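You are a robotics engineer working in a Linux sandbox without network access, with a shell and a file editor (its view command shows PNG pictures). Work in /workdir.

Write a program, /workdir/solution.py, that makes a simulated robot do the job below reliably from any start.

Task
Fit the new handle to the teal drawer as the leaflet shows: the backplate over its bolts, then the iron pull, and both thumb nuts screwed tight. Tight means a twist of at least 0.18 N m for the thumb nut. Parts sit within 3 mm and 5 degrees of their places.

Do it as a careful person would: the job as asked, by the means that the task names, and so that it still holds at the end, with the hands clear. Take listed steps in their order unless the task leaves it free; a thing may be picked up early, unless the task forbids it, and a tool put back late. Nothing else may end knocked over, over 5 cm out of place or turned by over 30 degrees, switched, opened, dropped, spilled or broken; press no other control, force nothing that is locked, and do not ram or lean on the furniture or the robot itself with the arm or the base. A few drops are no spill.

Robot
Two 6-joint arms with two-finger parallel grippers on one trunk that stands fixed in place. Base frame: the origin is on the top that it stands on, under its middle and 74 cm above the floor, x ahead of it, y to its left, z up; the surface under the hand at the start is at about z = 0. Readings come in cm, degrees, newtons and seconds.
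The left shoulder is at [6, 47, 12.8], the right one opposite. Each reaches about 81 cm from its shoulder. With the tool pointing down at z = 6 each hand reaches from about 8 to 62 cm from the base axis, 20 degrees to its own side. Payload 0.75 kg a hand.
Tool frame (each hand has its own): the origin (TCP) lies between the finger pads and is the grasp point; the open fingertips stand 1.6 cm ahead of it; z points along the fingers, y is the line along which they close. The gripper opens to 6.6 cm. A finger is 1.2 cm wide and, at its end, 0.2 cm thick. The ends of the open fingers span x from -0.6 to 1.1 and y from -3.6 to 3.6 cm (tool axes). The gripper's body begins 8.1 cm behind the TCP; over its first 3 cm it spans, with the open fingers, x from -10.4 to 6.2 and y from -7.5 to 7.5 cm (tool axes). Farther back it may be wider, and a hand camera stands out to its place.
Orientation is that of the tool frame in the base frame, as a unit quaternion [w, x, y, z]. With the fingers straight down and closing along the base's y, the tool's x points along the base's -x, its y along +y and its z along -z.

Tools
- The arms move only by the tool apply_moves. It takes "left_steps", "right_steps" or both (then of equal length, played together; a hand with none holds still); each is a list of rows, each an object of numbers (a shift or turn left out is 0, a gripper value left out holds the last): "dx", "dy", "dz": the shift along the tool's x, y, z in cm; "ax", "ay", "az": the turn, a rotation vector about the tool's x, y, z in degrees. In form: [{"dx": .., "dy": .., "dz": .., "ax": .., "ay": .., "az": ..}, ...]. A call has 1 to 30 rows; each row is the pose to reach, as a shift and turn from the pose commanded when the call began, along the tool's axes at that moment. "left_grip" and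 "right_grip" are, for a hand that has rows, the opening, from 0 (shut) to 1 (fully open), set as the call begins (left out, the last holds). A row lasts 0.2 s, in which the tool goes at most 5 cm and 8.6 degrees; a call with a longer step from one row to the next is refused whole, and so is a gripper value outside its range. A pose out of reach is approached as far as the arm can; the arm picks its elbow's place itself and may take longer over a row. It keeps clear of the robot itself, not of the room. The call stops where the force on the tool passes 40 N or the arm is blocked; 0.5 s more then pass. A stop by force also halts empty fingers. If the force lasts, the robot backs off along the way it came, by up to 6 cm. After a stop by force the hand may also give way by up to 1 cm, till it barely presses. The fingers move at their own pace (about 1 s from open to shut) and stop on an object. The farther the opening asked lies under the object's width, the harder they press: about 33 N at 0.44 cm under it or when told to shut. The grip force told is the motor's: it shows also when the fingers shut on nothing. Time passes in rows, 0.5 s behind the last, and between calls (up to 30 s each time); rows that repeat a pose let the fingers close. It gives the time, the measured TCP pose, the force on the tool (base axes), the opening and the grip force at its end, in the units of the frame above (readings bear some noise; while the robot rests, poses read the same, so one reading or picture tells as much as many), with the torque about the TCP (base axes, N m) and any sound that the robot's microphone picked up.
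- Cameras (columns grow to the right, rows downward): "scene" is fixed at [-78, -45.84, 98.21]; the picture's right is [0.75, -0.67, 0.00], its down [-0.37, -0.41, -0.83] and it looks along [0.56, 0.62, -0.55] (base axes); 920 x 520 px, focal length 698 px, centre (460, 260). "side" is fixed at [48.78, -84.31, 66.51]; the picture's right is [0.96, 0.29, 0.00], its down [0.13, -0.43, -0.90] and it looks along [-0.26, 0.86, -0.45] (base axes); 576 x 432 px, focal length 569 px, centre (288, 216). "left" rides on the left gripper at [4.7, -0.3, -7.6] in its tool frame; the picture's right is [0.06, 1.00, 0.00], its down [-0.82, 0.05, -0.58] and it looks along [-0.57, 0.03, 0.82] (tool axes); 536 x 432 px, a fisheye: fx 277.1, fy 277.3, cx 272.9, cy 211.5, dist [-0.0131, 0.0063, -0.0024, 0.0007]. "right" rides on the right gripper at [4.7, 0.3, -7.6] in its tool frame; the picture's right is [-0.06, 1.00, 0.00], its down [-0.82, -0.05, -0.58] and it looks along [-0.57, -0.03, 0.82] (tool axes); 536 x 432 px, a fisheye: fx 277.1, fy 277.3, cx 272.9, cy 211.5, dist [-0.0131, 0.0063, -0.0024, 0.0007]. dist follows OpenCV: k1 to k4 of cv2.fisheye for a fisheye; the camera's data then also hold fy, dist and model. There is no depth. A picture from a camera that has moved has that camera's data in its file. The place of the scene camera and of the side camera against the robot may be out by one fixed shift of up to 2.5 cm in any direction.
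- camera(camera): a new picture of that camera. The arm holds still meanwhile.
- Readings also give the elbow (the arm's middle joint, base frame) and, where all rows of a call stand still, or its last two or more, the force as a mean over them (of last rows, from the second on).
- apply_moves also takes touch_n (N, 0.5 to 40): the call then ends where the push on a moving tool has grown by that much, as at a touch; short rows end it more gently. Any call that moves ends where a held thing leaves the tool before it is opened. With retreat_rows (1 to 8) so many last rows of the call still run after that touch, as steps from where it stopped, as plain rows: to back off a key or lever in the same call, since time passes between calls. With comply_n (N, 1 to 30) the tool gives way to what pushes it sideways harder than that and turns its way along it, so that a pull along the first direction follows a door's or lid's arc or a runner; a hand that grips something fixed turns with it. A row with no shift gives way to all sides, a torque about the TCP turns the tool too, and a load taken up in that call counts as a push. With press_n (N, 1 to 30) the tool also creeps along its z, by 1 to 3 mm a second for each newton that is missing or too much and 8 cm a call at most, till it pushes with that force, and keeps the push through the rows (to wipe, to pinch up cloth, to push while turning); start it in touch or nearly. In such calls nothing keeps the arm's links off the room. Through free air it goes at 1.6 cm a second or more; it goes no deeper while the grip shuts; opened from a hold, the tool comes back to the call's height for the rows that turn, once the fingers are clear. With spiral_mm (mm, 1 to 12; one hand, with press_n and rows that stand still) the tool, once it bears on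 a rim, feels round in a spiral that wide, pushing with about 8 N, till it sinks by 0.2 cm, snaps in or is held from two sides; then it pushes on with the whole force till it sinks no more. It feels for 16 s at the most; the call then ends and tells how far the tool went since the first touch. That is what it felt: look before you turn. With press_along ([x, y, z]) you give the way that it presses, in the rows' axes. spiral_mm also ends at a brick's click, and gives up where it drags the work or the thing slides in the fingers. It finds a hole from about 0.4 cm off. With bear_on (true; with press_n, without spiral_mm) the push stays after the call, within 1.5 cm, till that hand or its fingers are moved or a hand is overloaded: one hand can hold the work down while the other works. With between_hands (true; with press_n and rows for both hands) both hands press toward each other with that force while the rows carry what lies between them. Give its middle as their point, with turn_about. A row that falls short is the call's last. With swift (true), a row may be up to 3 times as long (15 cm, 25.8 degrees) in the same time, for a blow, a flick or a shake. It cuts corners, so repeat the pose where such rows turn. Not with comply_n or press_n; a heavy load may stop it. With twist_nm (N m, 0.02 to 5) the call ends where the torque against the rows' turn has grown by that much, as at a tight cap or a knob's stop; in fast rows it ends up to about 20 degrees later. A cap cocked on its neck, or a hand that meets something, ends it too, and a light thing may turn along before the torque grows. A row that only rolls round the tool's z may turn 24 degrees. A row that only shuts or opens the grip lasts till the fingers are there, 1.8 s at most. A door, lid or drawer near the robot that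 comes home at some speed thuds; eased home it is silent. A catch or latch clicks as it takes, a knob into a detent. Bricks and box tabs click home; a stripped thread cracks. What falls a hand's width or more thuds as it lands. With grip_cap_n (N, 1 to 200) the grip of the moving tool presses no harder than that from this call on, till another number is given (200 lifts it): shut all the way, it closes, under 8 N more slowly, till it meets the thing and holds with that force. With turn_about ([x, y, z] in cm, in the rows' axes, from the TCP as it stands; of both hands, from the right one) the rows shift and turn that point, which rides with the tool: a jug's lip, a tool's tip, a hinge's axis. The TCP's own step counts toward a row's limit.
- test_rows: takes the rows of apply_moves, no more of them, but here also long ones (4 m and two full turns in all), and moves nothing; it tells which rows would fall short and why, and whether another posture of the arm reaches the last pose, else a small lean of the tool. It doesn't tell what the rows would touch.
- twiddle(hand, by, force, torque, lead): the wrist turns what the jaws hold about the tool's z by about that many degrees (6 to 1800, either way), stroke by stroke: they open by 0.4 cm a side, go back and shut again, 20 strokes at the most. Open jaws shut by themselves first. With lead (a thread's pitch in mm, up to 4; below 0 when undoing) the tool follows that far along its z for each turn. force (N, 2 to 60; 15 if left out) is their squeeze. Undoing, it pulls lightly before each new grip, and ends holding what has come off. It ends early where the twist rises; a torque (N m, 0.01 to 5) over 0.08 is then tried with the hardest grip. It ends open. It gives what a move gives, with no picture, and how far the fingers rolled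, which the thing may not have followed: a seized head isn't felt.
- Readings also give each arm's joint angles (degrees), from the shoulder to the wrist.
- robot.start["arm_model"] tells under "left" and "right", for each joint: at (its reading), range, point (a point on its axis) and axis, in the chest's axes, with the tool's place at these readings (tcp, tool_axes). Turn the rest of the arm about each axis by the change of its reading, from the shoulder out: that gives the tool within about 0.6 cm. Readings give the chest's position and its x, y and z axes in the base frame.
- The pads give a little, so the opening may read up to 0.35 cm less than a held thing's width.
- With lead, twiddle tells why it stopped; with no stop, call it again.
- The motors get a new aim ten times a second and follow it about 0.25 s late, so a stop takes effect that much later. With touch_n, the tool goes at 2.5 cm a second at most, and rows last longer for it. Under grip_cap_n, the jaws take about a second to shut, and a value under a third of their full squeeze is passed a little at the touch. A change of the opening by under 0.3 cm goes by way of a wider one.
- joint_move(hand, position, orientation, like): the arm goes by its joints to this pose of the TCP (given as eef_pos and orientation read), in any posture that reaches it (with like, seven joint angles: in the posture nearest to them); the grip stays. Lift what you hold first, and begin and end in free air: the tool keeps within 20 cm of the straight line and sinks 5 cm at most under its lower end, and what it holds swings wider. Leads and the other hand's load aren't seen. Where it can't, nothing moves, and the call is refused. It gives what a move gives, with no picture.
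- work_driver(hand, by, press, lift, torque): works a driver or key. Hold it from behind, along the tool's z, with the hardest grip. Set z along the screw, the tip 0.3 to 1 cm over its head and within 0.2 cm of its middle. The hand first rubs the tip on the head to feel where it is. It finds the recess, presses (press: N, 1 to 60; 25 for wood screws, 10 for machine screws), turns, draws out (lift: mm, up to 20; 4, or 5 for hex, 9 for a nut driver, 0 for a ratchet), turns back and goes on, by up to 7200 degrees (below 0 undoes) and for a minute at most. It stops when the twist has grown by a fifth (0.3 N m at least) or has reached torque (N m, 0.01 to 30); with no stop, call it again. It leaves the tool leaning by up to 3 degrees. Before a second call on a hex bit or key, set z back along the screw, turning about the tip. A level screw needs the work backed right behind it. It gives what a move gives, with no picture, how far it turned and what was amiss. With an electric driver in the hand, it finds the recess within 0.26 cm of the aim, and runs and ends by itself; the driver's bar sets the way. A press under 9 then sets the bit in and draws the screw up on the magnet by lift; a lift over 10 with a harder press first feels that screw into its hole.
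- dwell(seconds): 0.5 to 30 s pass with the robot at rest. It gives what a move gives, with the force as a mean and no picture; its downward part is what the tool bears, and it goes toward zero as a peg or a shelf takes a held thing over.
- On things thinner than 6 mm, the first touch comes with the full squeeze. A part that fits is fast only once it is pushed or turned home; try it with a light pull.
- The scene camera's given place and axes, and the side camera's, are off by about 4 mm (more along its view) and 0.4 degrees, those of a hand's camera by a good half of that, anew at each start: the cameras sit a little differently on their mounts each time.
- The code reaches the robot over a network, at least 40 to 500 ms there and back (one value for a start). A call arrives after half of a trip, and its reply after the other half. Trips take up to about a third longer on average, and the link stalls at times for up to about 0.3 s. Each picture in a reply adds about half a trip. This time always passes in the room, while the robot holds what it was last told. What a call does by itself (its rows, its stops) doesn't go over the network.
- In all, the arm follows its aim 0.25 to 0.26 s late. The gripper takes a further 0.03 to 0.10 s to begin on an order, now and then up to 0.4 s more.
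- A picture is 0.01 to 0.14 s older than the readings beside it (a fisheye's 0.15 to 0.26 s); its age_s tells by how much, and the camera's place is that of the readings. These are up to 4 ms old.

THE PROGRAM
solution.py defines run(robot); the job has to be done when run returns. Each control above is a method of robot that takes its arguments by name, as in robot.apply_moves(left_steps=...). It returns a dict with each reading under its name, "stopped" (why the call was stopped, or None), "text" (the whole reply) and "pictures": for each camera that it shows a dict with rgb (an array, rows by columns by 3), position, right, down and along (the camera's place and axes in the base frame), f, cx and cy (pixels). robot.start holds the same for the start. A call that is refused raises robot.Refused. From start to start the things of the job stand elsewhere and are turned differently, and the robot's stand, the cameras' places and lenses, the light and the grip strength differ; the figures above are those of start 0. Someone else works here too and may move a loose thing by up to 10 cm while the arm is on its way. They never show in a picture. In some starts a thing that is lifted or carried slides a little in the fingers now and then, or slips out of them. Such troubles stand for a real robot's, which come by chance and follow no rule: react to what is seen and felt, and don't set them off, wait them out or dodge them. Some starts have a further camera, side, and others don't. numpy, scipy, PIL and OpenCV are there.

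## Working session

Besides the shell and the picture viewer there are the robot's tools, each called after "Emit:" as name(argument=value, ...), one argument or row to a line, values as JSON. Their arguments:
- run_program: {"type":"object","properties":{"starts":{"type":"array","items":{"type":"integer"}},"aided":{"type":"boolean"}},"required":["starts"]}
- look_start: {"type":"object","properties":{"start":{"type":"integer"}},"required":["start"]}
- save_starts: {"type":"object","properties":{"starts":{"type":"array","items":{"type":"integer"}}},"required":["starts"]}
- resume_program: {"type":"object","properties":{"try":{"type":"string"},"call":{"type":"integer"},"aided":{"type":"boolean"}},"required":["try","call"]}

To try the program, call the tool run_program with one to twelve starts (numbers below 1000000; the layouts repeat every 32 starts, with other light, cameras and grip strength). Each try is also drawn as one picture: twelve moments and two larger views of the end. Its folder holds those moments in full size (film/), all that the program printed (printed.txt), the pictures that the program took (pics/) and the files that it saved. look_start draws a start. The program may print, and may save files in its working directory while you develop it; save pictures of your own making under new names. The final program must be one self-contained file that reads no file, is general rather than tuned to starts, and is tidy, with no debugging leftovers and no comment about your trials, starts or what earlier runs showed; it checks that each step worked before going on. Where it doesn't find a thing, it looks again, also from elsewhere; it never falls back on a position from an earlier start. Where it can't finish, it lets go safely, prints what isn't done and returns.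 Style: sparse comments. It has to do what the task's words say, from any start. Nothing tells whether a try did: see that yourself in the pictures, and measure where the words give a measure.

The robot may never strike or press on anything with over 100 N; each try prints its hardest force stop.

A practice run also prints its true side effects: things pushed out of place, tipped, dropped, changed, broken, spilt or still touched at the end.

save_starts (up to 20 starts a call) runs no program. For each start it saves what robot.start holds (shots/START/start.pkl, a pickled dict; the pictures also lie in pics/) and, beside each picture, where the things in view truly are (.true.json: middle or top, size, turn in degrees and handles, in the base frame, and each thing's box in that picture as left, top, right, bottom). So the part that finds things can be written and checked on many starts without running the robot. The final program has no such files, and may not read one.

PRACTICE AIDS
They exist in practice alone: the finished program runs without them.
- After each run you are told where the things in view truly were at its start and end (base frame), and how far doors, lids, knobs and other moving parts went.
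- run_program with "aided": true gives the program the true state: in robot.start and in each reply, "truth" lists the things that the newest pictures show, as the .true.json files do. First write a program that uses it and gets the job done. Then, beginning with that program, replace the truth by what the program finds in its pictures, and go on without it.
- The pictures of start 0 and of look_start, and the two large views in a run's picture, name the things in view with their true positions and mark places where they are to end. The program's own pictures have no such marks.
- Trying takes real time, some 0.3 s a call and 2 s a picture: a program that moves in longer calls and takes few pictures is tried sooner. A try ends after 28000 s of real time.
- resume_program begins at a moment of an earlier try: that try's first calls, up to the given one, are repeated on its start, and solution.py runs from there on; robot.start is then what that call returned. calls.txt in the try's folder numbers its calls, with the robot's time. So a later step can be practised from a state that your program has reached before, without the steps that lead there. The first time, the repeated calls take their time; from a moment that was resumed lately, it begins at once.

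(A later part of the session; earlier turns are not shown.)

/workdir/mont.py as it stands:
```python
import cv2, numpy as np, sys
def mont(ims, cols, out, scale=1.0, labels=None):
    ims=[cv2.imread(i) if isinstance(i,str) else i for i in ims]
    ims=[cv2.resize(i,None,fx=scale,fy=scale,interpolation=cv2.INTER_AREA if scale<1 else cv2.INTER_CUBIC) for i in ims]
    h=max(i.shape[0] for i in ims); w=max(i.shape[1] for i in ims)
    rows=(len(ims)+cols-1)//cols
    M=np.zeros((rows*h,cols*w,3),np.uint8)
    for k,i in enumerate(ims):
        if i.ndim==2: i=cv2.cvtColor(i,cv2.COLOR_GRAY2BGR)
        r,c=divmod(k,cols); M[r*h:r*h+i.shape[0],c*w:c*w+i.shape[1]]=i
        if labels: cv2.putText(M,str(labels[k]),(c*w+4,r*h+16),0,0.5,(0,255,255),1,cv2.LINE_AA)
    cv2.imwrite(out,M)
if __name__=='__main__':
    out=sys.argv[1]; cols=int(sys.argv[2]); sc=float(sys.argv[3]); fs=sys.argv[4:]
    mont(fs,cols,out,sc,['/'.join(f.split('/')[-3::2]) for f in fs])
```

```bash
cd /workdir; cat > cams.py <<'E'
import pickle, numpy as np
from scipy.spatial.transform import Rotation as R
np.set_printoptions(precision=3,suppress=True,linewidth=200)
for s in range(0,32,2):
    d=pickle.load(open(f'shots/{s}/start.pkl','rb'))
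    for h in ('left','right'):
        p=d['pictures'][h]; q=d[h+'_orientation']; M=R.from_quat([*q[1:],q[0]]).as_matrix()
        print(s,h[0],M.T@(p['position']-d[h+'_eef_pos']),M.T@p['along'],M.T@p['right'],p['f'],p['fy'],p['cx'],p['cy'],p['rgb'].shape[:2])
    print('    ',d['pictures']['scene']['f'],d['pictures']['scene']['rgb'].shape,d['pictures']['side']['position'],d['pictures']['side']['f'])
E
python3 cams.py
```

```text
0 l [ 4.616 -0.248 -7.636] [-0.572  0.035  0.819] [0.061 0.998 0.   ] 277.1 277.3 272.9 211.5 (432, 536)
0 r [ 4.671  0.22  -7.603] [-0.572 -0.036  0.819] [-0.06   0.998  0.002] 277.1 277.3 272.9 211.5 (432, 536)
     698.2 (520, 920, 3) [ 48.78 -84.31  66.51] 568.7
2 l [ 4.672 -0.173 -7.666] [-0.574  0.034  0.818] [0.06  0.998 0.   ] 277.1 277.3 272.9 211.5 (432, 536)
2 r [ 4.626  0.189 -7.604] [-0.573 -0.036  0.819] [-0.06   0.998  0.002] 277.1 277.3 272.9 211.5 (432, 536)
     688.7 (520, 920, 3) [-94.04 -50.39  70.81] 411.7
4 l [ 4.776 -0.263 -7.674] [-0.574  0.034  0.818] [0.061 0.998 0.001] 277.1 277.3 272.9 211.5 (432, 536)
4 r [ 4.664  0.389 -7.574] [-0.574 -0.035  0.818] [-0.06   0.998  0.001] 277.1 277.3 272.9 211.5 (432, 536)
     714.3 (520, 920, 3) [-111.53  -78.32   75.08] 530.4
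6 l [ 4.771 -0.338 -7.646] [-0.575  0.035  0.818] [0.062 0.998 0.   ] 277.1 277.3 272.9 211.5 (432, 536)
6 r [ 4.747  0.386 -7.592] [-0.573 -0.034  0.819] [-0.058  0.998  0.   ] 277.1 277.3 272.9 211.5 (432, 536)
     701.1 (520, 920, 3) [-79.41 -61.95  61.27] 411.3
8 l [ 4.588 -0.245 -7.706] [-0.575  0.033  0.818] [0.059 0.998 0.001] 277.1 277.3 272.9 211.5 (432, 536)
8 r [ 4.666  0.14  -7.574] [-0.573 -0.035  0.819] [-0.06   0.998 -0.   ] 277.1 277.3 272.9 211.5 (432, 536)
     714.3 (520, 920, 3) [  -4.76 -126.5    60.01] 593.5
10 l [ 4.771 -0.344 -7.654] [-0.573  0.036  0.819] [ 0.06   0.998 -0.002] 277.1 277.3 272.9 211.5 (432, 536)
10 r [ 4.76   0.374 -7.594] [-0.574 -0.034  0.818] [-0.06   0.998 -0.001] 277.1 277.3 272.9 211.5 (432, 536)
     580.6 (520, 920, 3) [-81.19 -59.27  64.34] 440.2
12 l [ 4.641 -0.182 -7.675] [-0.573  0.034  0.819] [ 0.06   0.998 -0.   ] 277.1 277.3 272.9 211.5 (432, 536)
12 r [ 4.579  0.201 -7.577] [-0.573 -0.036  0.819] [-0.06   0.998  0.001] 277.1 277.3 272.9 211.5 (432, 536)
     714.3 (520, 920, 3) [ 41.56 -55.99  80.81] 351.2
14 l [ 4.726 -0.157 -7.695] [-0.574  0.036  0.818] [ 0.061  0.998 -0.001] 277.1 277.3 272.9 211.5 (432, 536)
14 r [ 4.547  0.286 -7.574] [-0.572 -0.034  0.819] [-0.058  0.998  0.001] 277.1 277.3 272.9 211.5 (432, 536)
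     557.2 (520, 920, 3) [-84.51 -58.02  60.47] 403.0
16 l [ 4.75  -0.376 -7.687] [-0.575  0.033  0.817] [0.06  0.998 0.001] 277.1 277.3 272.9 211.5 (432, 536)
16 r [ 4.793  0.397 -7.597] [-0.576 -0.037  0.817] [-0.061  0.998  0.002] 277.1 277.3 272.9 211.5 (432, 536)
     594.4 (520, 920, 3) [-105.13  -60.84   74.1 ] 449.3
18 l [ 4.741 -0.193 -7.635] [-0.574  0.035  0.818] [ 0.059  0.998 -0.001] 277.1 277.3 272.9 211.5 (432, 536)
18 r [ 4.563  0.28  -7.587] [-0.574 -0.036  0.818] [-0.062  0.998 -0.   ] 277.1 277.3 272.9 211.5 (432, 536)
     497.0 (520, 920, 3) [-72.99 -74.39  93.72] 543.8
20 l [ 4.79  -0.252 -7.646] [-0.575  0.035  0.817] [ 0.06   0.998 -0.   ] 277.1 277.3 272.9 211.5 (432, 536)
20 r [ 4.604  0.362 -7.578] [-0.575 -0.034  0.818] [-0.059  0.998 -0.   ] 277.1 277.3 272.9 211.5 (432, 536)
     435.2 (520, 920, 3) [ 62.41 -57.18  64.81] 395.3
22 l [ 4.672 -0.369 -7.664] [-0.573  0.036  0.819] [ 0.062  0.998 -0.001] 277.1 277.3 272.9 211.5 (432, 536)
22 r [ 4.801  0.275 -7.583] [-0.574 -0.034  0.818] [-0.059  0.998 -0.   ] 277.1 277.3 272.9 211.5 (432, 536)
     636.8 (520, 920, 3) [-182.87 -134.76   88.22] 593.5
24 l [ 4.781 -0.257 -7.666] [-0.573  0.034  0.819] [ 0.059  0.998 -0.001] 277.1 277.3 272.9 211.5 (432, 536)
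24 r [ 4.654  0.393 -7.558] [-0.572 -0.034  0.819] [-0.061  0.998 -0.002] 277.1 277.3 272.9 211.5 (432, 536)
     486.1 (520, 920, 3) [ -44.93 -131.25   82.9 ] 593.5
26 l [ 4.822 -0.198 -7.674] [-0.575  0.035  0.817] [ 0.06   0.998 -0.001] 277.1 277.3 272.9 211.5 (432, 536)
26 r [ 4.586  0.374 -7.625] [-0.574 -0.033  0.818] [-0.059  0.998 -0.001] 277.1 277.3 272.9 211.5 (432, 536)
     595.5 (520, 920, 3) [-72.1  -66.63  60.12] 485.3
28 l [ 4.746 -0.358 -7.656] [-0.573  0.034  0.819] [0.061 0.998 0.001] 277.1 277.3 272.9 211.5 (432, 536)
28 r [ 4.767  0.365 -7.603] [-0.574 -0.034  0.818] [-0.058  0.998  0.   ] 277.1 277.3 272.9 211.5 (432, 536)
     582.7 (520, 920, 3) [-122.19  -68.63   73.02] 517.8
30 l [ 4.712 -0.395 -7.665] [-0.573  0.034  0.819] [ 0.059  0.998 -0.   ] 277.1 277.3 272.9 211.5 (432, 536)
30 r [ 4.81   0.289 -7.613] [-0.571 -0.034  0.82 ] [-0.061  0.998 -0.001] 277.1 277.3 272.9 211.5 (432, 536)
     714.3 (520, 920, 3) [-145.78  186.     59.99] 483.4
```

View /workdir/runs/003_start5/pics/000_scene.png

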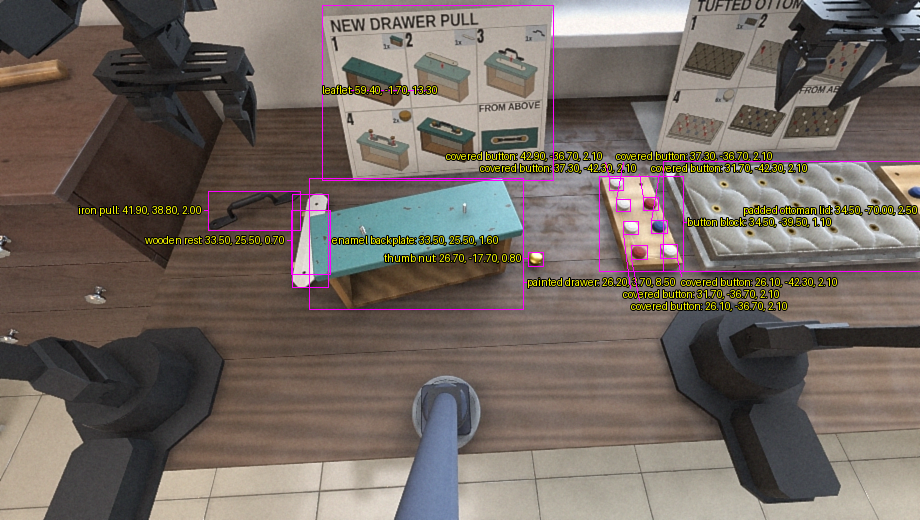

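```bash
cd /workdir; python3 -c "
import cv2
from mont import mont
a=cv2.imread('shots/5/pics/000_scene.png')[0:190,320:570]
b=cv2.imread('shots/9/pics/000_left.png')[180:410,120:420][::-1,::-1]
mont([a,b.copy()],2,'v/a.png',3.2)"
```

```text
(no output)
```

View /workdir/v/a.png

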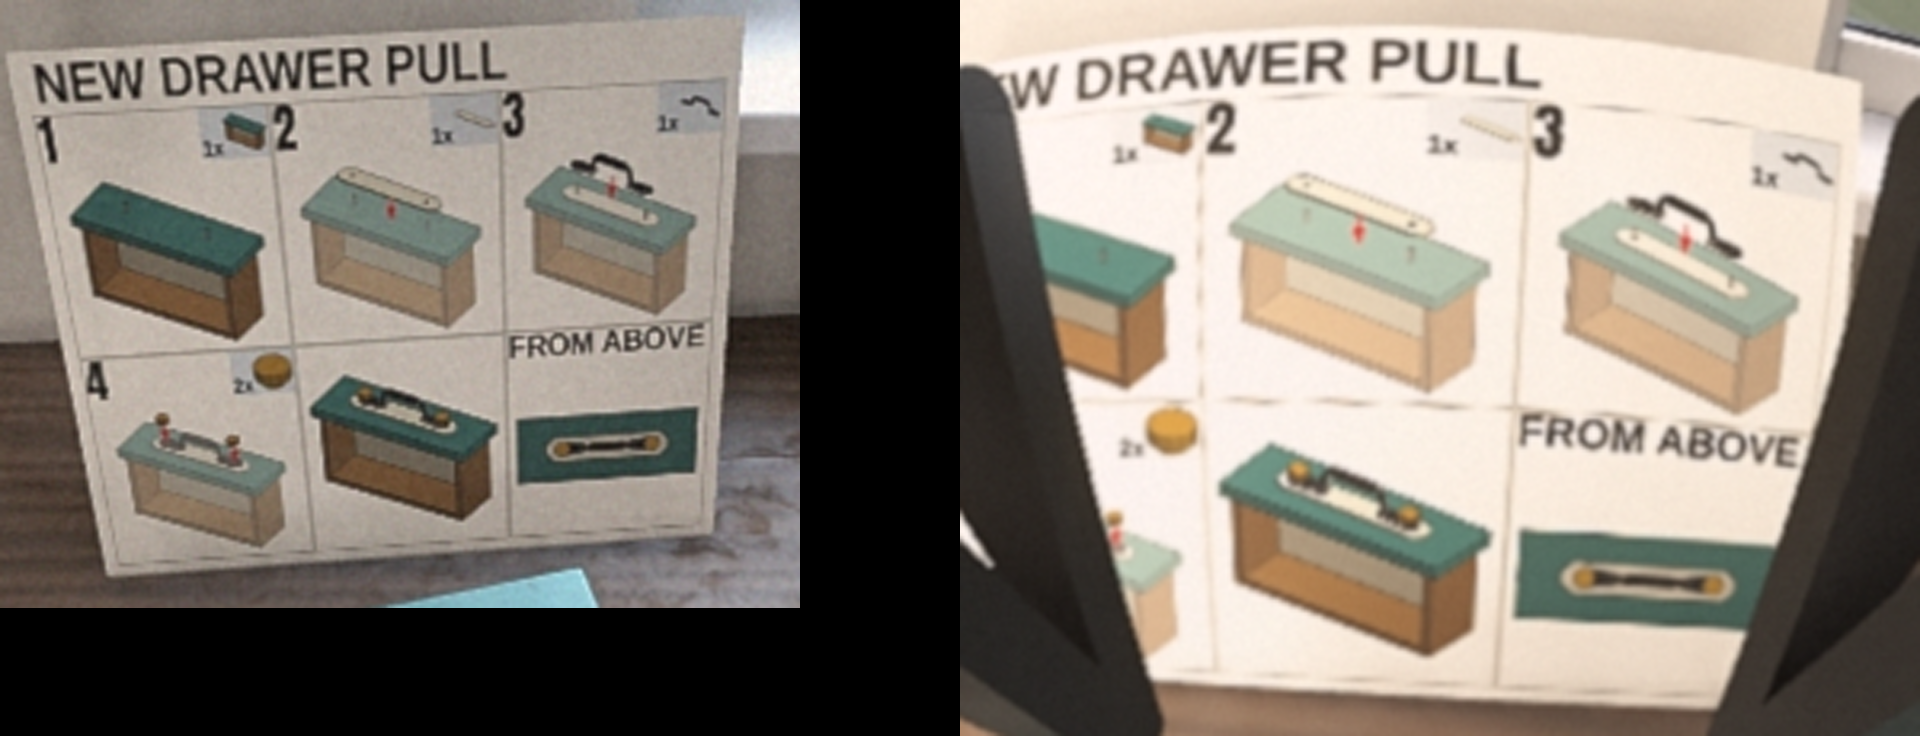

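```bash
cd /workdir; mkdir -p src; cat > src/base0.py <<'E'
import numpy as np, cv2, pickle, time
from scipy.spatial.transform import Rotation as Rot
np.set_printoptions(precision=2,suppress=True,linewidth=200)
SH={'left':np.array([6,47,12.8]),'right':np.array([6,-47,12.8])}
def down(yaw,pitch=0.0):
    # yaw: heading of tool -x (deg); pitch>0 leans the fingers toward the heading
    return Rot.from_euler('z',yaw,degrees=True).as_matrix()@np.diag([-1.,1,-1])@Rot.from_euler('y',-pitch,degrees=True).as_matrix()
class Bot:
    def __init__(s,robot):
        s.r=robot; s.last=robot.start; s.log=[]; s.n=0
    def pose(s,h):
        q=s.last[h+'_orientation']
        return np.array(s.last[h+'_eef_pos'],float),Rot.from_quat([*q[1:],q[0]]).as_matrix()
    def keep(s,kind,r):
        s.n+=1
        s.last={**s.last,**r}
        s.log.append((s.n,kind,r))
        return r
    def rows(s,h,rows,grip=None,**kw):
        st=[dict(zip(('dx','dy','dz','ax','ay','az'),map(float,r))) for r in rows]
        kw[h+'_steps']=st
        if grip is not None: kw[h+'_grip']=grip
        return s.keep('move',s.r.apply_moves(**kw))
    def go(s,h,p,R,grip=None,v=3.0,w=7.0,hold=0,**kw):
        p0,R0=s.pose(h)
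        d=R0.T@(np.array(p,float)-p0); a=Rot.from_matrix(R0.T@R).as_rotvec(degrees=True)
        n=int(max(1,np.ceil(np.linalg.norm(d)/v),np.ceil(np.linalg.norm(a)/w)))
        rows=[np.r_[d,a]*(k+1)/n for k in range(n)]+[np.r_[d,a]]*hold
        r=s.rows(h,rows,grip,**kw)
        p1,R1=s.pose(h)
        print(s.n,'go',h,np.array(p,float),'err',p1-p,Rot.from_matrix(R1@R.T).as_rotvec(degrees=True),'F',r[h+'_wrist_force'],r[h+'_torque'],'w',r[h+'_gripper_width'],r['stopped'])
        return r
    def pic(s,c):
        return s.keep('pic',s.r.camera(camera=c))
    def save(s):
        pickle.dump(s.log,open('log.pkl','wb'))
def things(r,name):
    return [t for t in r['truth'] if t['name']==name]
E
cat src/base0.py - > solution.py <<'E'
def run(robot):
    b=Bot(robot)
    print(type(robot.start['truth']), str(robot.start['truth'])[:600])
    try:
        h='left'
        r=b.go(h,[33.5,25.5,15],down(0)); print(r['text']); print(list(r.keys()), list(r['pictures']))
        r=b.pic(h); print(r['text']); print(list(r.keys())); print(str(r['truth'])[:900])
        b.go(h,[35,25.5,6],down(0)); b.go(h,[35,25.5,6],down(0)); b.pic(h)
        b.go(h,[35,25.5,15],down(0))
        b.go(h,[41.9,38.8,15],down(-65)); b.pic(h)
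        b.go(h,[42.9,36.8,8],down(-65)); b.pic(h)
        b.go(h,[41.9,38.8,8],down(25)); b.pic(h)
        b.go(h,[36.9,36.3,4],down(25,30)); b.pic(h)
        b.go(h,[35,30,30],down(-20))
        b.go(h,[26.2,3.7,28],down(-78)); b.pic(h)
        b.go(h,[26.2,3.7,21],down(-78)); b.pic(h)
        b.go(h,[24.5,11.5,21],down(-78)); b.pic(h)
        b.go(h,[24.,14,18],down(-78,30)); b.pic(h)
        b.go(h,[24.,14,28],down(-78,0))
        b.go(h,[26.2,3.7,26],down(12)); b.pic(h)
        b.go(h,[30,30,30],down(-20))
        h='right'
        b.go(h,[26.7,-20,30],down(0)); b.pic(h)
        b.go(h,[26.7,-22,14],down(0)); b.pic(h)
        b.go(h,[26.7,-21,6],down(90,20)); b.pic(h)
        b.pic('scene')
    finally:
        b.save()
E
```

```text
(no output)
```

Emit:
run_program(
  starts=[5],
  aided=true,
)

```text
start 5: the program ran to its end; ended at 41 s after 34 calls; force stops 0; side effects: none; picture: runs/004_start5/film.png
truly, at the start (base frame, cm): painted drawer middle [26.2, 3.7, 8.5], turned -78.0 degrees; enamel backplate middle [33.5, 25.5, 1.6], turned 0.0 degrees; iron pull middle [41.9, 38.8, 2.0], turned -65.0 degrees; thumb nut middle [26.7, -17.7, 0.8], turned 117.0 degrees; thumb nut middle [38.8, -6.5, 0.8], turned -86.0 degrees; wooden rest middle [33.5, 25.5, 0.7], turned -90.0 degrees; covered button middle [31.7, -42.3, 2.1], turned 90.0 degrees; covered button middle [26.1, -42.3, 2.1], turned 90.0 degrees; covered button middle [37.3, -42.3, 2.1], turned 90.0 degrees; covered button middle [31.7, -36.7, 2.1], turned 90.0 degrees; covered button middle [26.1, -36.7, 2.1], turned 90.0 degrees; covered button middle [37.3, -36.7, 2.1], turned 90.0 degrees; button block middle [34.5, -39.5, 1.1], turned -90.0 degrees; covered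 button middle [42.9, -36.7, 2.1], turned 90.0 degrees; padded ottoman lid middle [34.5, -70.0, 2.5], turned -90.0 degrees; leaflet middle [59.4, -1.7, 13.3], turned -88.0 degrees
truly, at the end (base frame, cm): painted drawer middle [26.2, 3.7, 8.5], turned -78.0 degrees; enamel backplate middle [33.5, 25.5, 1.6], turned 0.0 degrees; iron pull middle [41.9, 38.8, 2.0], turned -65.0 degrees; thumb nut middle [26.7, -17.7, 0.8], turned 117.0 degrees; thumb nut middle [38.8, -6.5, 0.8], turned -86.0 degrees; covered button middle [26.1, -36.7, 2.1], turned 90.0 degrees; covered button middle [31.7, -36.7, 2.1], turned 90.0 degrees; covered button middle [37.3, -36.7, 2.1], turned 90.0 degrees; button block middle [34.5, -39.5, 1.1], turned -90.0 degrees; covered button middle [26.1, -42.3, 2.1], turned 90.0 degrees; covered button middle [31.7, -42.3, 2.1], turned 90.0 degrees; covered button middle [42.9, -36.7, 2.1], turned 90.0 degrees; covered button middle [37.3, -42.3, 2.1], turned 90.0 degrees; wooden rest middle [33.5, 25.5, 0.7], turned -90.0 degrees; leaflet middle [59.4, -1.7, 13.3], turned -88.0 degrees
 2.6, 1.6], 'yaw': -86.0, 'tilt': 0, 'foot_top_z': [0.0, 1.6]}, {'name': 'wooden rest', 'centre': [33.5, 25.5, 0.7], 'size': [5.6, 16.0, 1.4], 'yaw': -90.0, 'tilt': 0, 'foot_top_z': [0.0, 1.4]}, {'name': 'covered button', 'centre': [31.7, -42.3, 2.1], 'size': [2.6, 2.6, 3.0], 'yaw': 90.0, 'tilt': 0, 'foot_
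3 go left [35.  25.5  6. ] err [-0.15 -0.33  0.01] [-0.11 -0.34 -0.11] F [2.0, -1.1, 4.0] [0.12, 0.12, 0.01] w 6.6 None
4 go left [35.  25.5  6. ] err [ 0.05  0.04 -0.16] [ 0.   -0.11 -0.11] F [-1.4, 0.0, 1.5] [-0.14, -0.2, 0.03] w 6.6 None
6 go left [35.  25.5 15. ] err [-0.13  0.25 -1.2 ] [1.03 1.72 0.23] F [0.4, -1.8, -4.7] [-0.12, -0.15, 0.01] w 6.6 None
7 go left [41.9 38.8 15. ] err [-0.15 -0.17  0.69] [-0.94 -0.62  0.16] F [-8.1, 2.1, -2.9] [0.03, -0.24, -0.03] w 6.6 None
9 go left [42.9 36.8  8. ] err [0.4  0.08 0.57] [-0.59 -0.71 -0.25] F [2.4, -0.1, 3.9] [-0.04, 0.23, 0.0] w 6.6 None
11 go left [41.9 38.8  8. ] err [-0.07 -0.18 -0.87] [ 0.54  1.29 -0.51] F [9.9, -2.3, -0.6] [0.12, 0.17, -0.01] w 6.6 None
13 go left [36.9 36.3  4. ] err [0.22 0.08 0.28] [-0.03 -0.36  1.3 ] F [5.3, -3.5, -1.4] [0.17, 0.13, 0.16] w 6.6 None
15 go left [35. 30. 30.] err [-0.67  0.21 -0.01] [ 0.13 -0.6  -0.62] F [-5.9, 4.8, -5.8] [0.02, -0.14, 0.03] w 6.6 None
16 go left [26.2  3.7 28. ] err [ 0.15 -0.13 -0.14] [ 0.66 -0.09  0.34] F [-7.0, 13.7, -9.3] [-0.14, -0.03, -0.01] w 6.6 None
18 go left [26.2  3.7 21. ] err [ 0.14 -0.3  -0.95] [ 1.02  0.35 -0.39] F [7.6, -16.3, 4.3] [0.17, -0.03, 0.04] w 6.6 None
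20 go left [24.5 11.5 21. ] err [-0.02 -0.05  0.34] [-0.39 -0.12 -0.07] F [3.9, -9.8, 3.5] [0.2, 0.03, 0.01] w 6.6 None
22 go left [24. 14. 18.] err [-0.15  0.04  0.18] [-0.07  0.05 -0.17] F [4.0, -6.4, 1.4] [0.17, 0.03, -0.04] w 6.6 None
24 go left [24. 14. 28.] err [-0.01  0.48  0.04] [-1.13 -0.12  0.5 ] F [-3.5, 7.7, -5.3] [-0.12, 0.0, -0.06] w 6.6 None
25 go left [26.2  3.7 26. ] err [ 0.07 -0.03  0.22] [ 0.26 -0.32 -0.29] F [-5.6, 13.7, -9.1] [-0.18, -0.1, -0.04] w 6.6 None
27 go left [30. 30. 30.] err [ 0.18 -0.43 -0.24] [-0.3   0.29  0.3 ] F [5.8, -5.1, 4.2] [-0.06, -0.19, 0.05] w 6.6 None
28 go right [ 26.7 -20.   30. ] err [-0.12 -0.26 -0.27] [-0.92  0.11  0.23] F [-4.9, -6.0, -4.5] [-0.22, 0.12, -0.01] w 6.6 None
30 go right [ 26.7 -22.   14. ] err [0.33 0.44 0.54] [ 0.57 -0.69  0.  ] F [0.8, 0.2, 3.2] [-0.15, 0.02, 0.01] w 6.6 None
32 go right [ 26.7 -21.    6. ] err [ 0.01  0.14 -0.01] [ 0.19 -0.01  0.08] F [1.0, 1.4, 4.4] [-0.17, 0.13, 0.12] w 6.6 None
```

```bash
cd /workdir; ls runs/004_start5 runs/004_start5/pics | head -80 | tr '\n' ' '; cut -c1-300 runs/004_start5/printed.txt | head -32; head -3 runs/004_start5/calls.txt | cut -c1-300; python3 mont.py v/a.png 4 0.9 $(ls runs/004_start5/pics/*left.png runs/004_start5/pics/*right.png | grep -v 000_)
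```

```text
runs/004_start5: calls.txt film film.png log.pkl pics printed.txt solution.py  runs/004_start5/pics: 000_left.json 000_left.png 000_right.json 000_right.png 000_scene.json 000_scene.png 000_side.json 000_side.png 002_left.json 002_left.png 005_left.json 005_left.png 009_left.json 009_left.png 011_left.json 011_left.png 014_left.json 014_left.png 016_left.json 016_left.png 020_left.json 020_left.png 022_left.json 022_left.png 024_left.json 024_left.png 026_left.json 026_left.png 030_left.json 030_left.png 034_right.json 034_right.png 036_right.json 036_right.png 039_right.json 039_right.png 040_scene.json 040_scene.png <class 'list'> [{'name': 'painted drawer', 'centre': [26.2, 3.7, 8.5], 'size': [32.0, 11.2, 16.9], 'yaw': -78.0, 'tilt': 0, 'foot_top_z': [0.0, 16.9]}, {'name': 'enamel backplate', 'centre': [33.5, 25.5, 1.6], 'size': [21.6, 4.0, 0.4], 'yaw': 0.0, 'tilt': 0, 'foot_top_z': [1.4, 1.8]}, {'name': 'iron
1 go left [33.5 25.5 15. ] err [0.18 0.11 0.44] [-0.11 -0.34  0.  ] F [1.1, 0.0, 3.8] [0.17, 0.13, 0.0] w 6.6 None
t: 1.6
left_eef_pos: [33.68, 25.61, 15.44]
left_orientation: [0.003, 0.0, 1.0, -0.001]
left_wrist_force: [1.1, 0.0, 3.8]
left_torque: [0.17, 0.13, 0.0]
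left_gripper_width: 6.6
left_grip_force: 0.0
left_joint angles: [37.8, -0.3, 0.0, 104.6, -0.1, 75.4, 37.8]
left_elbow: [10.6, 43.41, 42.8]
right_eef_pos: [30.06, -47.03, 32.5]
right_orientation: [-0.006, -0.001, 1.0, -0.001]
right_wrist_force: [-2.4, 0.5, -1.4]
right_torque: [0.03, -0.2, -0.01]
right_gripper_width: 6.6
right_grip_force: 0.1
right_joint angles: [0.0, -19.1, 0.0, 90.9, -0.1, 109.0, -0.2]
right_elbow: [1.8, -46.97, 43.11]
left joints allow a turn about the tool's z of: [210.0, -130.0]
chest position: [-0.0, -0.0, 12.81]
chest axes: [[1.0, 0.0, 0.0], [0.0, 1.0, 0.0], [0.0, 0.0, 1.0]]
head pan, tilt: [-2.9, 59.4]
['stopped', 'text', 't', 'left_eef_pos', 'left_orientation', 'left_wrist_force', 'left_torque', 'left_gripper_width', 'left_grip_force', 'left_joint angles', 'left_elbow', 'right_eef_pos', 'right_orientation', 'right_wrist_force', 'right_torque', 'right_gripper_width', 'right_grip_force', 'right_joi
taken
['stopped', 'text', 'taken', 'truth', 'pictures']
[{'name': 'painted drawer', 'centre': [26.2, 3.7, 8.5], 'size': [32.0, 11.2, 16.9], 'yaw': -78.0, 'tilt': 0, 'foot_top_z': [0.0, 16.9]}, {'name': 'enamel backplate', 'centre': [33.5, 25.5, 1.6], 'size': [21.6, 4.0, 0.4], 'yaw': 0.0, 'tilt': 0, 'foot_top_z': [1.4, 1.8]}, {'name': 'iron pull', 'centre
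3 go left [35.  25.5  6. ] err [-0.15 -0.33  0.01] [-0.11 -0.34 -0.11] F [2.0, -1.1, 4.0] [0.12, 0.12, 0.01] w 6.6 None
4 go left [35.  25.5  6. ] err [ 0.05  0.04 -0.16] [ 0.   -0.11 -0.11] F [-1.4, 0.0, 1.5] [-0.14, -0.2, 0.03] w 6.6 None
6 go left [35.  25.5 15. ] err [-0.13  0.25 -1.2 ] [1.03 1.72 0.23] F [0.4, -1.8, -4.7] [-0.12, -0.15, 0.01] w 6.6 None
7 go left [41.9 38.8 15. ] err [-0.15 -0.17  0.69] [-0.94 -0.62  0.16] F [-8.1, 2.1, -2.9] [0.03, -0.24, -0.03] w 6.6 None
9 go left [42.9 36.8  8. ] err [0.4  0.08 0.57] [-0.59 -0.71 -0.25] F [2.4, -0.1, 3.9] [-0.04, 0.23, 0.0] w 6.6 None
1 1.6 s apply_moves
2 1.7 s camera
3 3.2 s apply_moves
```

View /workdir/v/a.png

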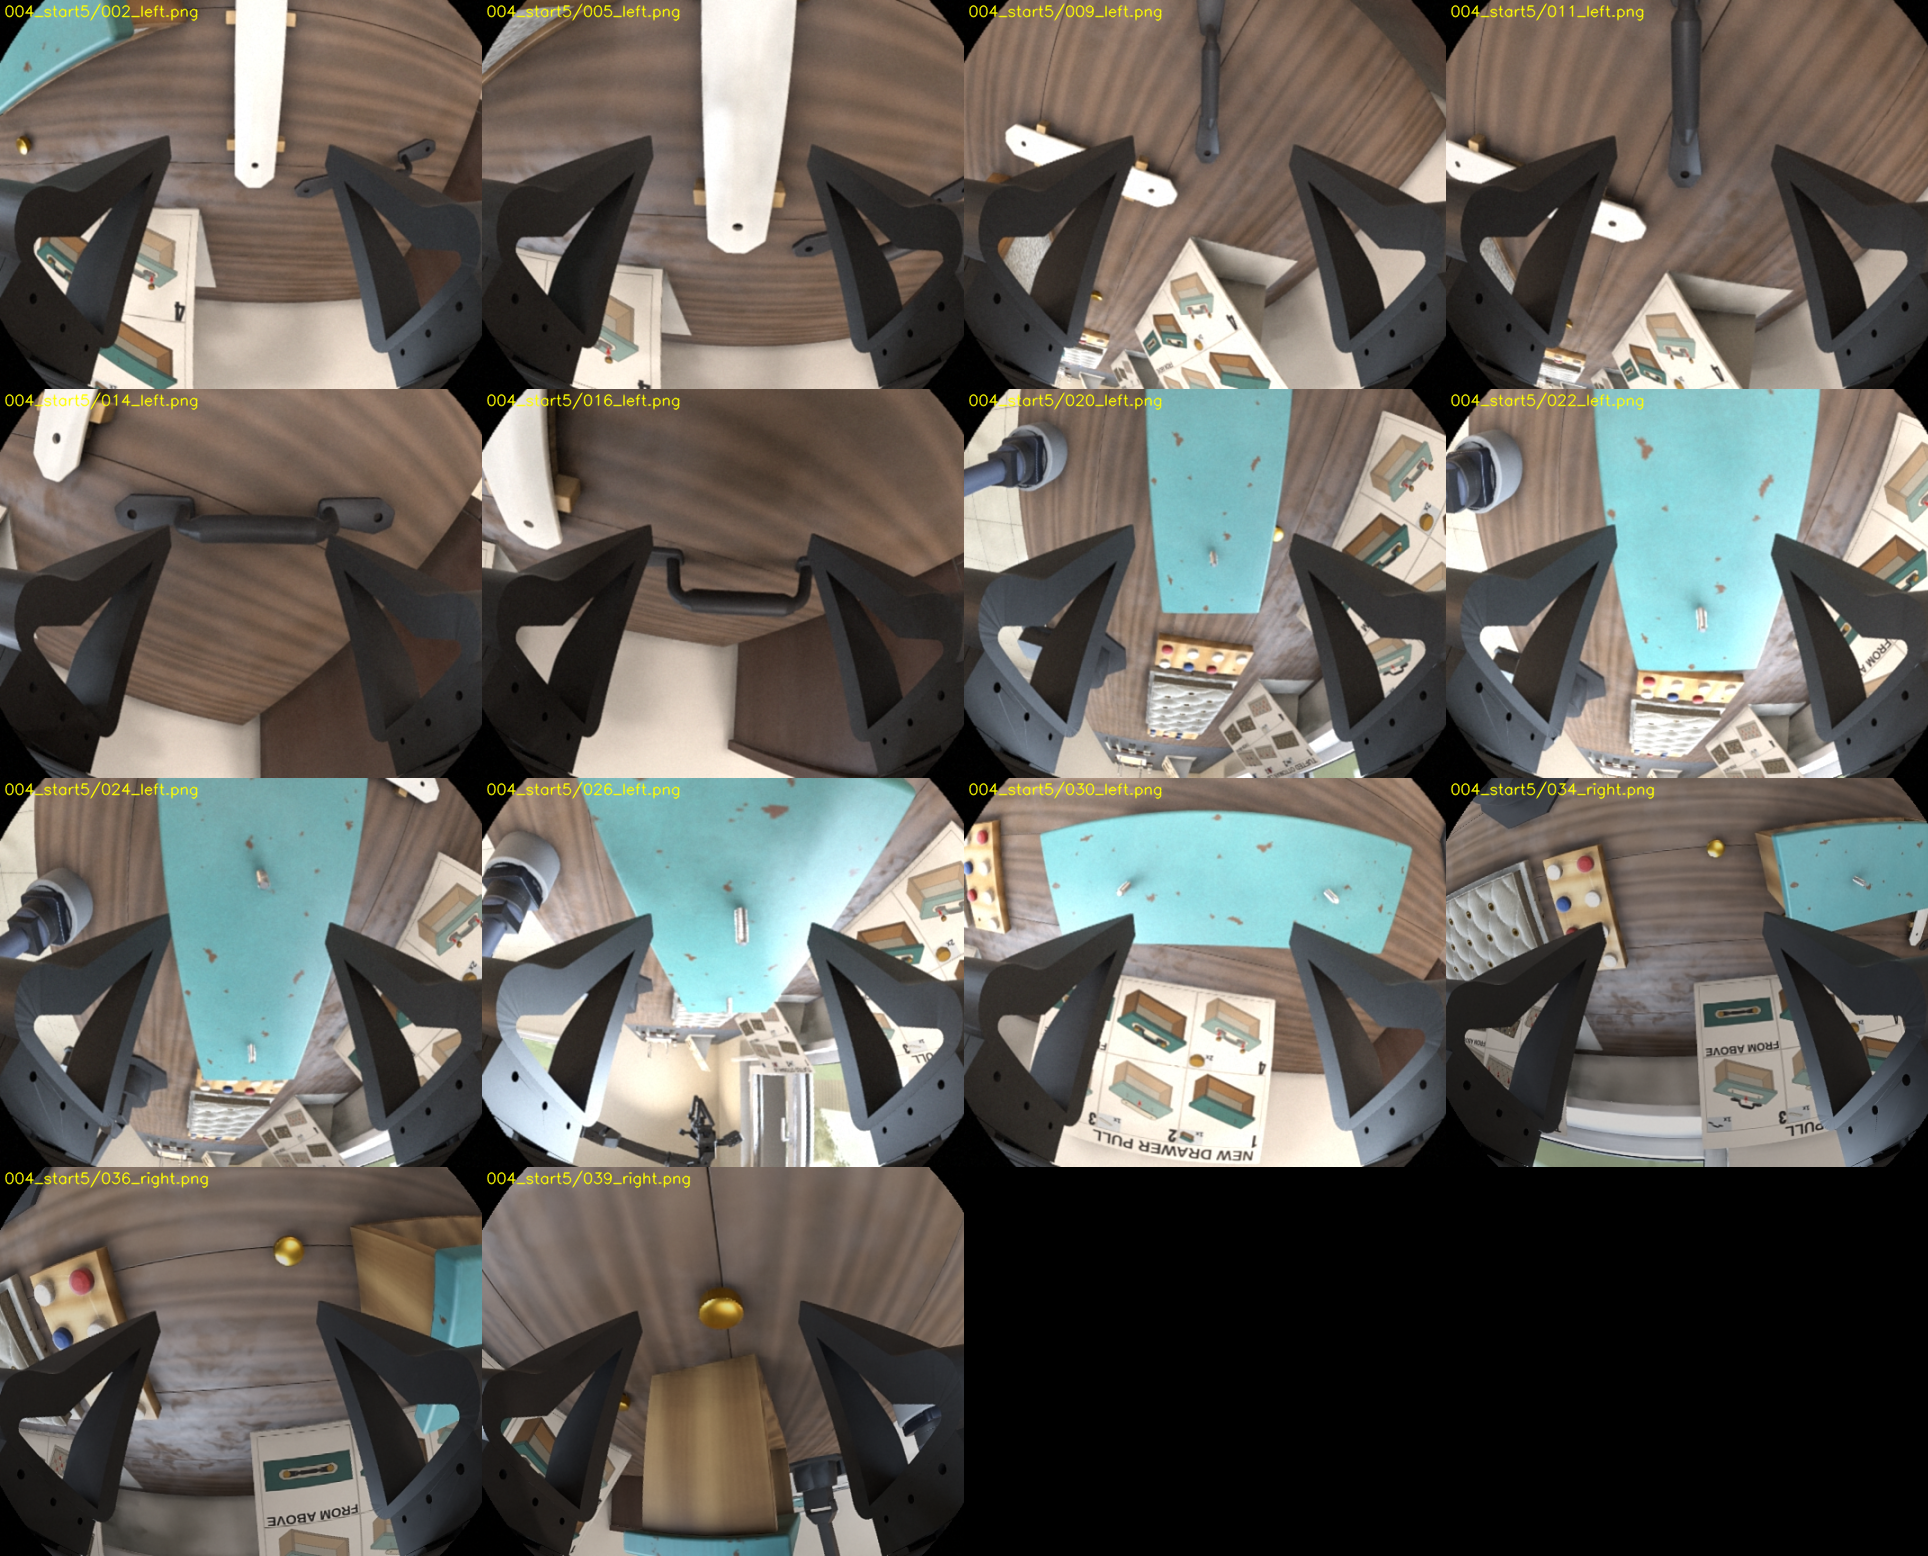

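```bash
cd /workdir; cat > crop.py <<'E'
import cv2,sys
from mont import mont
# usage: crop.py out cols size  file:cx:cy:half ...
out,cols,size=sys.argv[1],int(sys.argv[2]),int(sys.argv[3]); ims=[]
for a in sys.argv[4:]:
    f,x,y,h=a.split(':'); x,y,h=int(x),int(y),int(h)
    im=cv2.copyMakeBorder(cv2.imread(f),h,h,h,h,cv2.BORDER_CONSTANT)[y:y+2*h,x:x+2*h]
    ims.append(cv2.resize(im,(size,size),interpolation=cv2.INTER_CUBIC))
mont(ims,cols,out)
E
P=runs/004_start5/pics; python3 crop.py v/a.png 4 400 $P/026_left.png:288:163:35 $P/024_left.png:291:112:25 $P/022_left.png:283:255:25 $P/030_left.png:408:131:25 $P/039_right.png:265:155:45 $P/014_left.png:430:140:60 $P/011_left.png:265:160:60 $P/005_left.png:283:235:60; python3 -c "
import pickle
L=pickle.load(open('runs/004_start5/log.pkl','rb'))
for n,k,r in L[:2]: print(k,list(r.keys())[-8:], list(r.get('pictures',[])), len(r.get('truth',[])))
print(L[0][2].get(\"left joints allow a turn about the tool's z of\"))
"
```

```text
move ['right_joint angles', 'right_elbow', "left joints allow a turn about the tool's z of", 'chest position', 'chest axes', 'head pan, tilt', 'truth', 'pictures'] [] 16
pic ['stopped', 'text', 'taken', 'truth', 'pictures'] ['left'] 16
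[210.0, -130.0]
```

View /workdir/v/a.png

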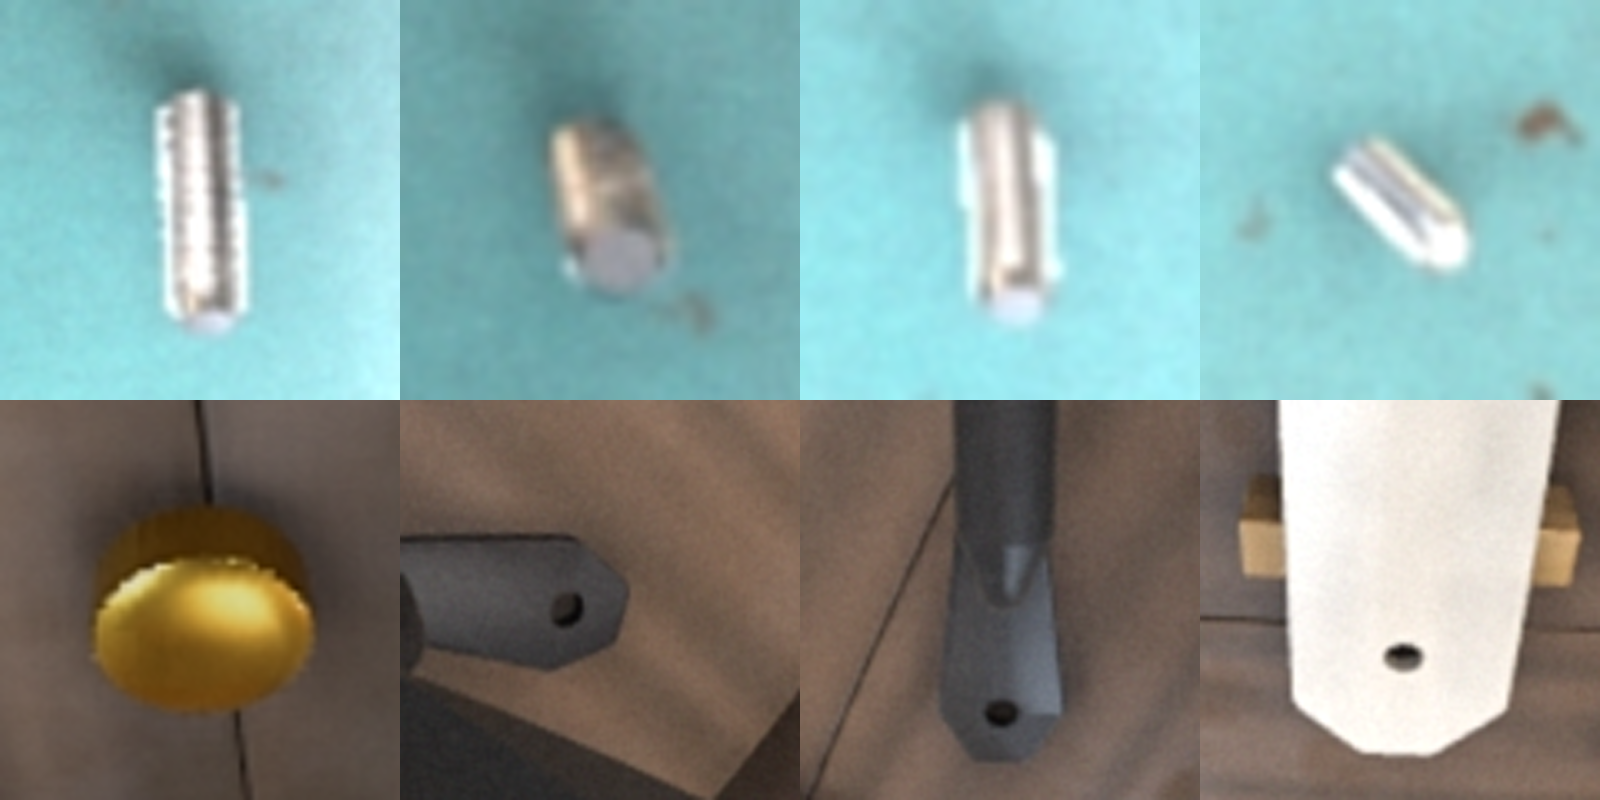

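```bash
cd /workdir; cat > src/vis0.py <<'E'
import numpy as np, cv2
from scipy import ndimage as ndi
from scipy.optimize import least_squares
from scipy.spatial.transform import Rotation as Rot
def pose(R=None,p=(0,0,0)):
    T=np.eye(4); T[:3,3]=p
    if R is not None: T[:3,:3]=R
    return T
def rotv(v): return Rot.from_rotvec(np.asarray(v,float),degrees=True).as_matrix()
def vrot(R): return Rot.from_matrix(R[:3,:3]).as_rotvec(degrees=True)
def twist(x): return pose(rotv(x[3:6]),x[:3])
def untwist(T): return np.r_[T[:3,3],vrot(T)]
inv=np.linalg.inv
def apply(T,P): return np.asarray(P,float)@T[:3,:3].T+T[:3,3]
class View:
    def __init__(s,d):
        s.rgb=d['rgb']; s.f=np.array([d['f'],d.get('fy',d['f'])]); s.c=np.array([d['cx'],d['cy']])
        s.k=d['dist'] if d.get('model')=='fisheye' else None
        u,_,vt=np.linalg.svd(np.c_[d['right'],d['down'],d['along']])
        s.T=pose(u@vt,d['position'])
    def bend(s,t):
        k=s.k; q=t*t
        return t*(1+q*(k[0]+q*(k[1]+q*(k[2]+q*k[3]))))
    def pix(s,P):
        P=np.asarray(P,float)
        if s.k is None: return P[...,:2]/np.maximum(P[...,2:],1e-3)*s.f+s.c
        r=np.hypot(P[...,0],P[...,1])+1e-9
        return P[...,:2]*(s.bend(np.arctan2(r,P[...,2]))/r)[...,None]*s.f+s.c
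    def ray(s,uv):
        m=(np.asarray(uv,float)-s.c)/s.f; r=np.hypot(m[...,0],m[...,1])+1e-9
        if s.k is None: t=np.arctan(r)
        else:
            t=r.copy()
            for _ in range(6): t=t-(s.bend(t)-r)
        return np.concatenate([m*(np.sin(t)/r)[...,None],np.cos(t)[...,None]],-1)
    def project(s,P): return s.pix(apply(inv(s.T),P))
def sample(img,uv):
    uv=np.asarray(uv,np.float32); sh=uv.shape[:-1]; uv=uv.reshape(sh[0],-1,2)
    return cv2.remap(img,uv[...,0],uv[...,1],cv2.INTER_LINEAR,borderMode=cv2.BORDER_CONSTANT).reshape(sh+img.shape[2:])
def ortho(v,C,xr,yr,z,res):
    x,y=np.meshgrid(np.arange(xr[0],xr[1]+1e-6,res),np.arange(yr[1],yr[0]-1e-6,-res))
    return sample(v.rgb,v.pix(apply(C,np.stack([x,y,x*0+z],-1))))
E
cat > t1.py <<'E'
import sys; sys.path.insert(0,'src')
from vis0 import *; import pickle
from mont import mont
np.set_printoptions(precision=2,suppress=True,linewidth=200)
L=pickle.load(open('runs/004_start5/log.pkl','rb'))
V=[View(list(r['pictures'].values())[0]) for n,k,r in L if k=='pic']
D=pose(rotv([0,0,-78]),[26.2,3.7,14.9])
c=np.array([[16,5.6],[-16,5.6],[-16,-5.6],[16,-5.6]])
P=[];Tn=[]
for i in range(4):
    a,b=c[i],c[(i+1)%4]; n=int(np.linalg.norm(b-a)/.3)
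    for t in np.linspace(.03,.97,n): P.append([*(a+t*(b-a)),0]); d=(b-a)/np.linalg.norm(b-a); Tn.append([d[1],-d[0],0])
P=np.array(P);N=np.array(Tn); Tg=np.cross([0,0,1],N)
ims=[];Cs=[]
for v in V[6:11]:
    f=v.rgb.astype(np.float32); teal=(f[...,1]+f[...,2])/2-f[...,0]
    dark=cv2.dilate((f.max(2)<55).astype(np.uint8),np.ones((1,1)))
    C0=inv(v.T)@D; x=np.zeros(6)
    for rng in (40,30,20,10,5,3,3):
        C=twist(x)@C0; uv=v.pix(apply(C,P)); t=v.pix(apply(C,P+.01*Tg))-uv; t/=np.linalg.norm(t,axis=1)[:,None]; n=np.c_[t[:,1],-t[:,0]]
        n*=np.sign(((v.pix(apply(C,P+.01*N))-uv)*n).sum(1))[:,None]
        s=np.arange(-rng-2,rng+2.01,.25); pr=sample(teal,uv[:,None]+s[None,:,None]*n[:,None])
        g=-ndi.gaussian_filter1d(pr,3,axis=1,order=1)*4; k=g.argmax(1); q=uv+s[k][:,None]*n
        ok=(g.max(1)>5)&(q>4).all(1)&(q<[531,427]).all(1)
        r=least_squares(lambda x:np.r_[((v.pix(apply(twist(x)@C0,P[ok]))-q[ok])*n[ok]).sum(1),x[:3]/2,x[3:]/10],x,loss='cauchy',f_scale=rng/6); x=r.x
    C=twist(x)@C0; Tt=D@inv(C); Cs.append(C)
    print('cam true-read',Tt[:3,3]-v.T[:3,3],vrot(Tt@inv(v.T)),np.median(abs(r.fun)))
    ims.append(ortho(v,C,(-17,17),(-6.5,6.5),0,.04)[...,::-1])
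    for sx in(-8,8): cv2.circle(ims[-1].view() if 0 else (ims.__setitem__(-1,ims[-1].copy()) or ims[-1]),(int((17+sx)/.04),int(6.5/.04)),8,(0,0,255))
mont(ims,2,'v/a.png')
E
python3 t1.py
```

```text
cam true-read [-0.77 -0.43 -0.45] [-2.39 -1.73 -2.13] 0.013920230762816442
cam true-read [-0.79  0.28 -0.3 ] [-3.41 -1.49 -1.86] 0.23867118055617065
cam true-read [-0.63 -0.63 -0.31] [-2.74 -1.61 -2.16] 0.015498482848231968
cam true-read [-0.5   0.04 -0.04] [-1.78 -2.7  -1.09] 0.1961257453049246
cam true-read [-0.79 -0.71 -0.4 ] [-2.05 -1.74 -2.67] 0.010550158479050128
```

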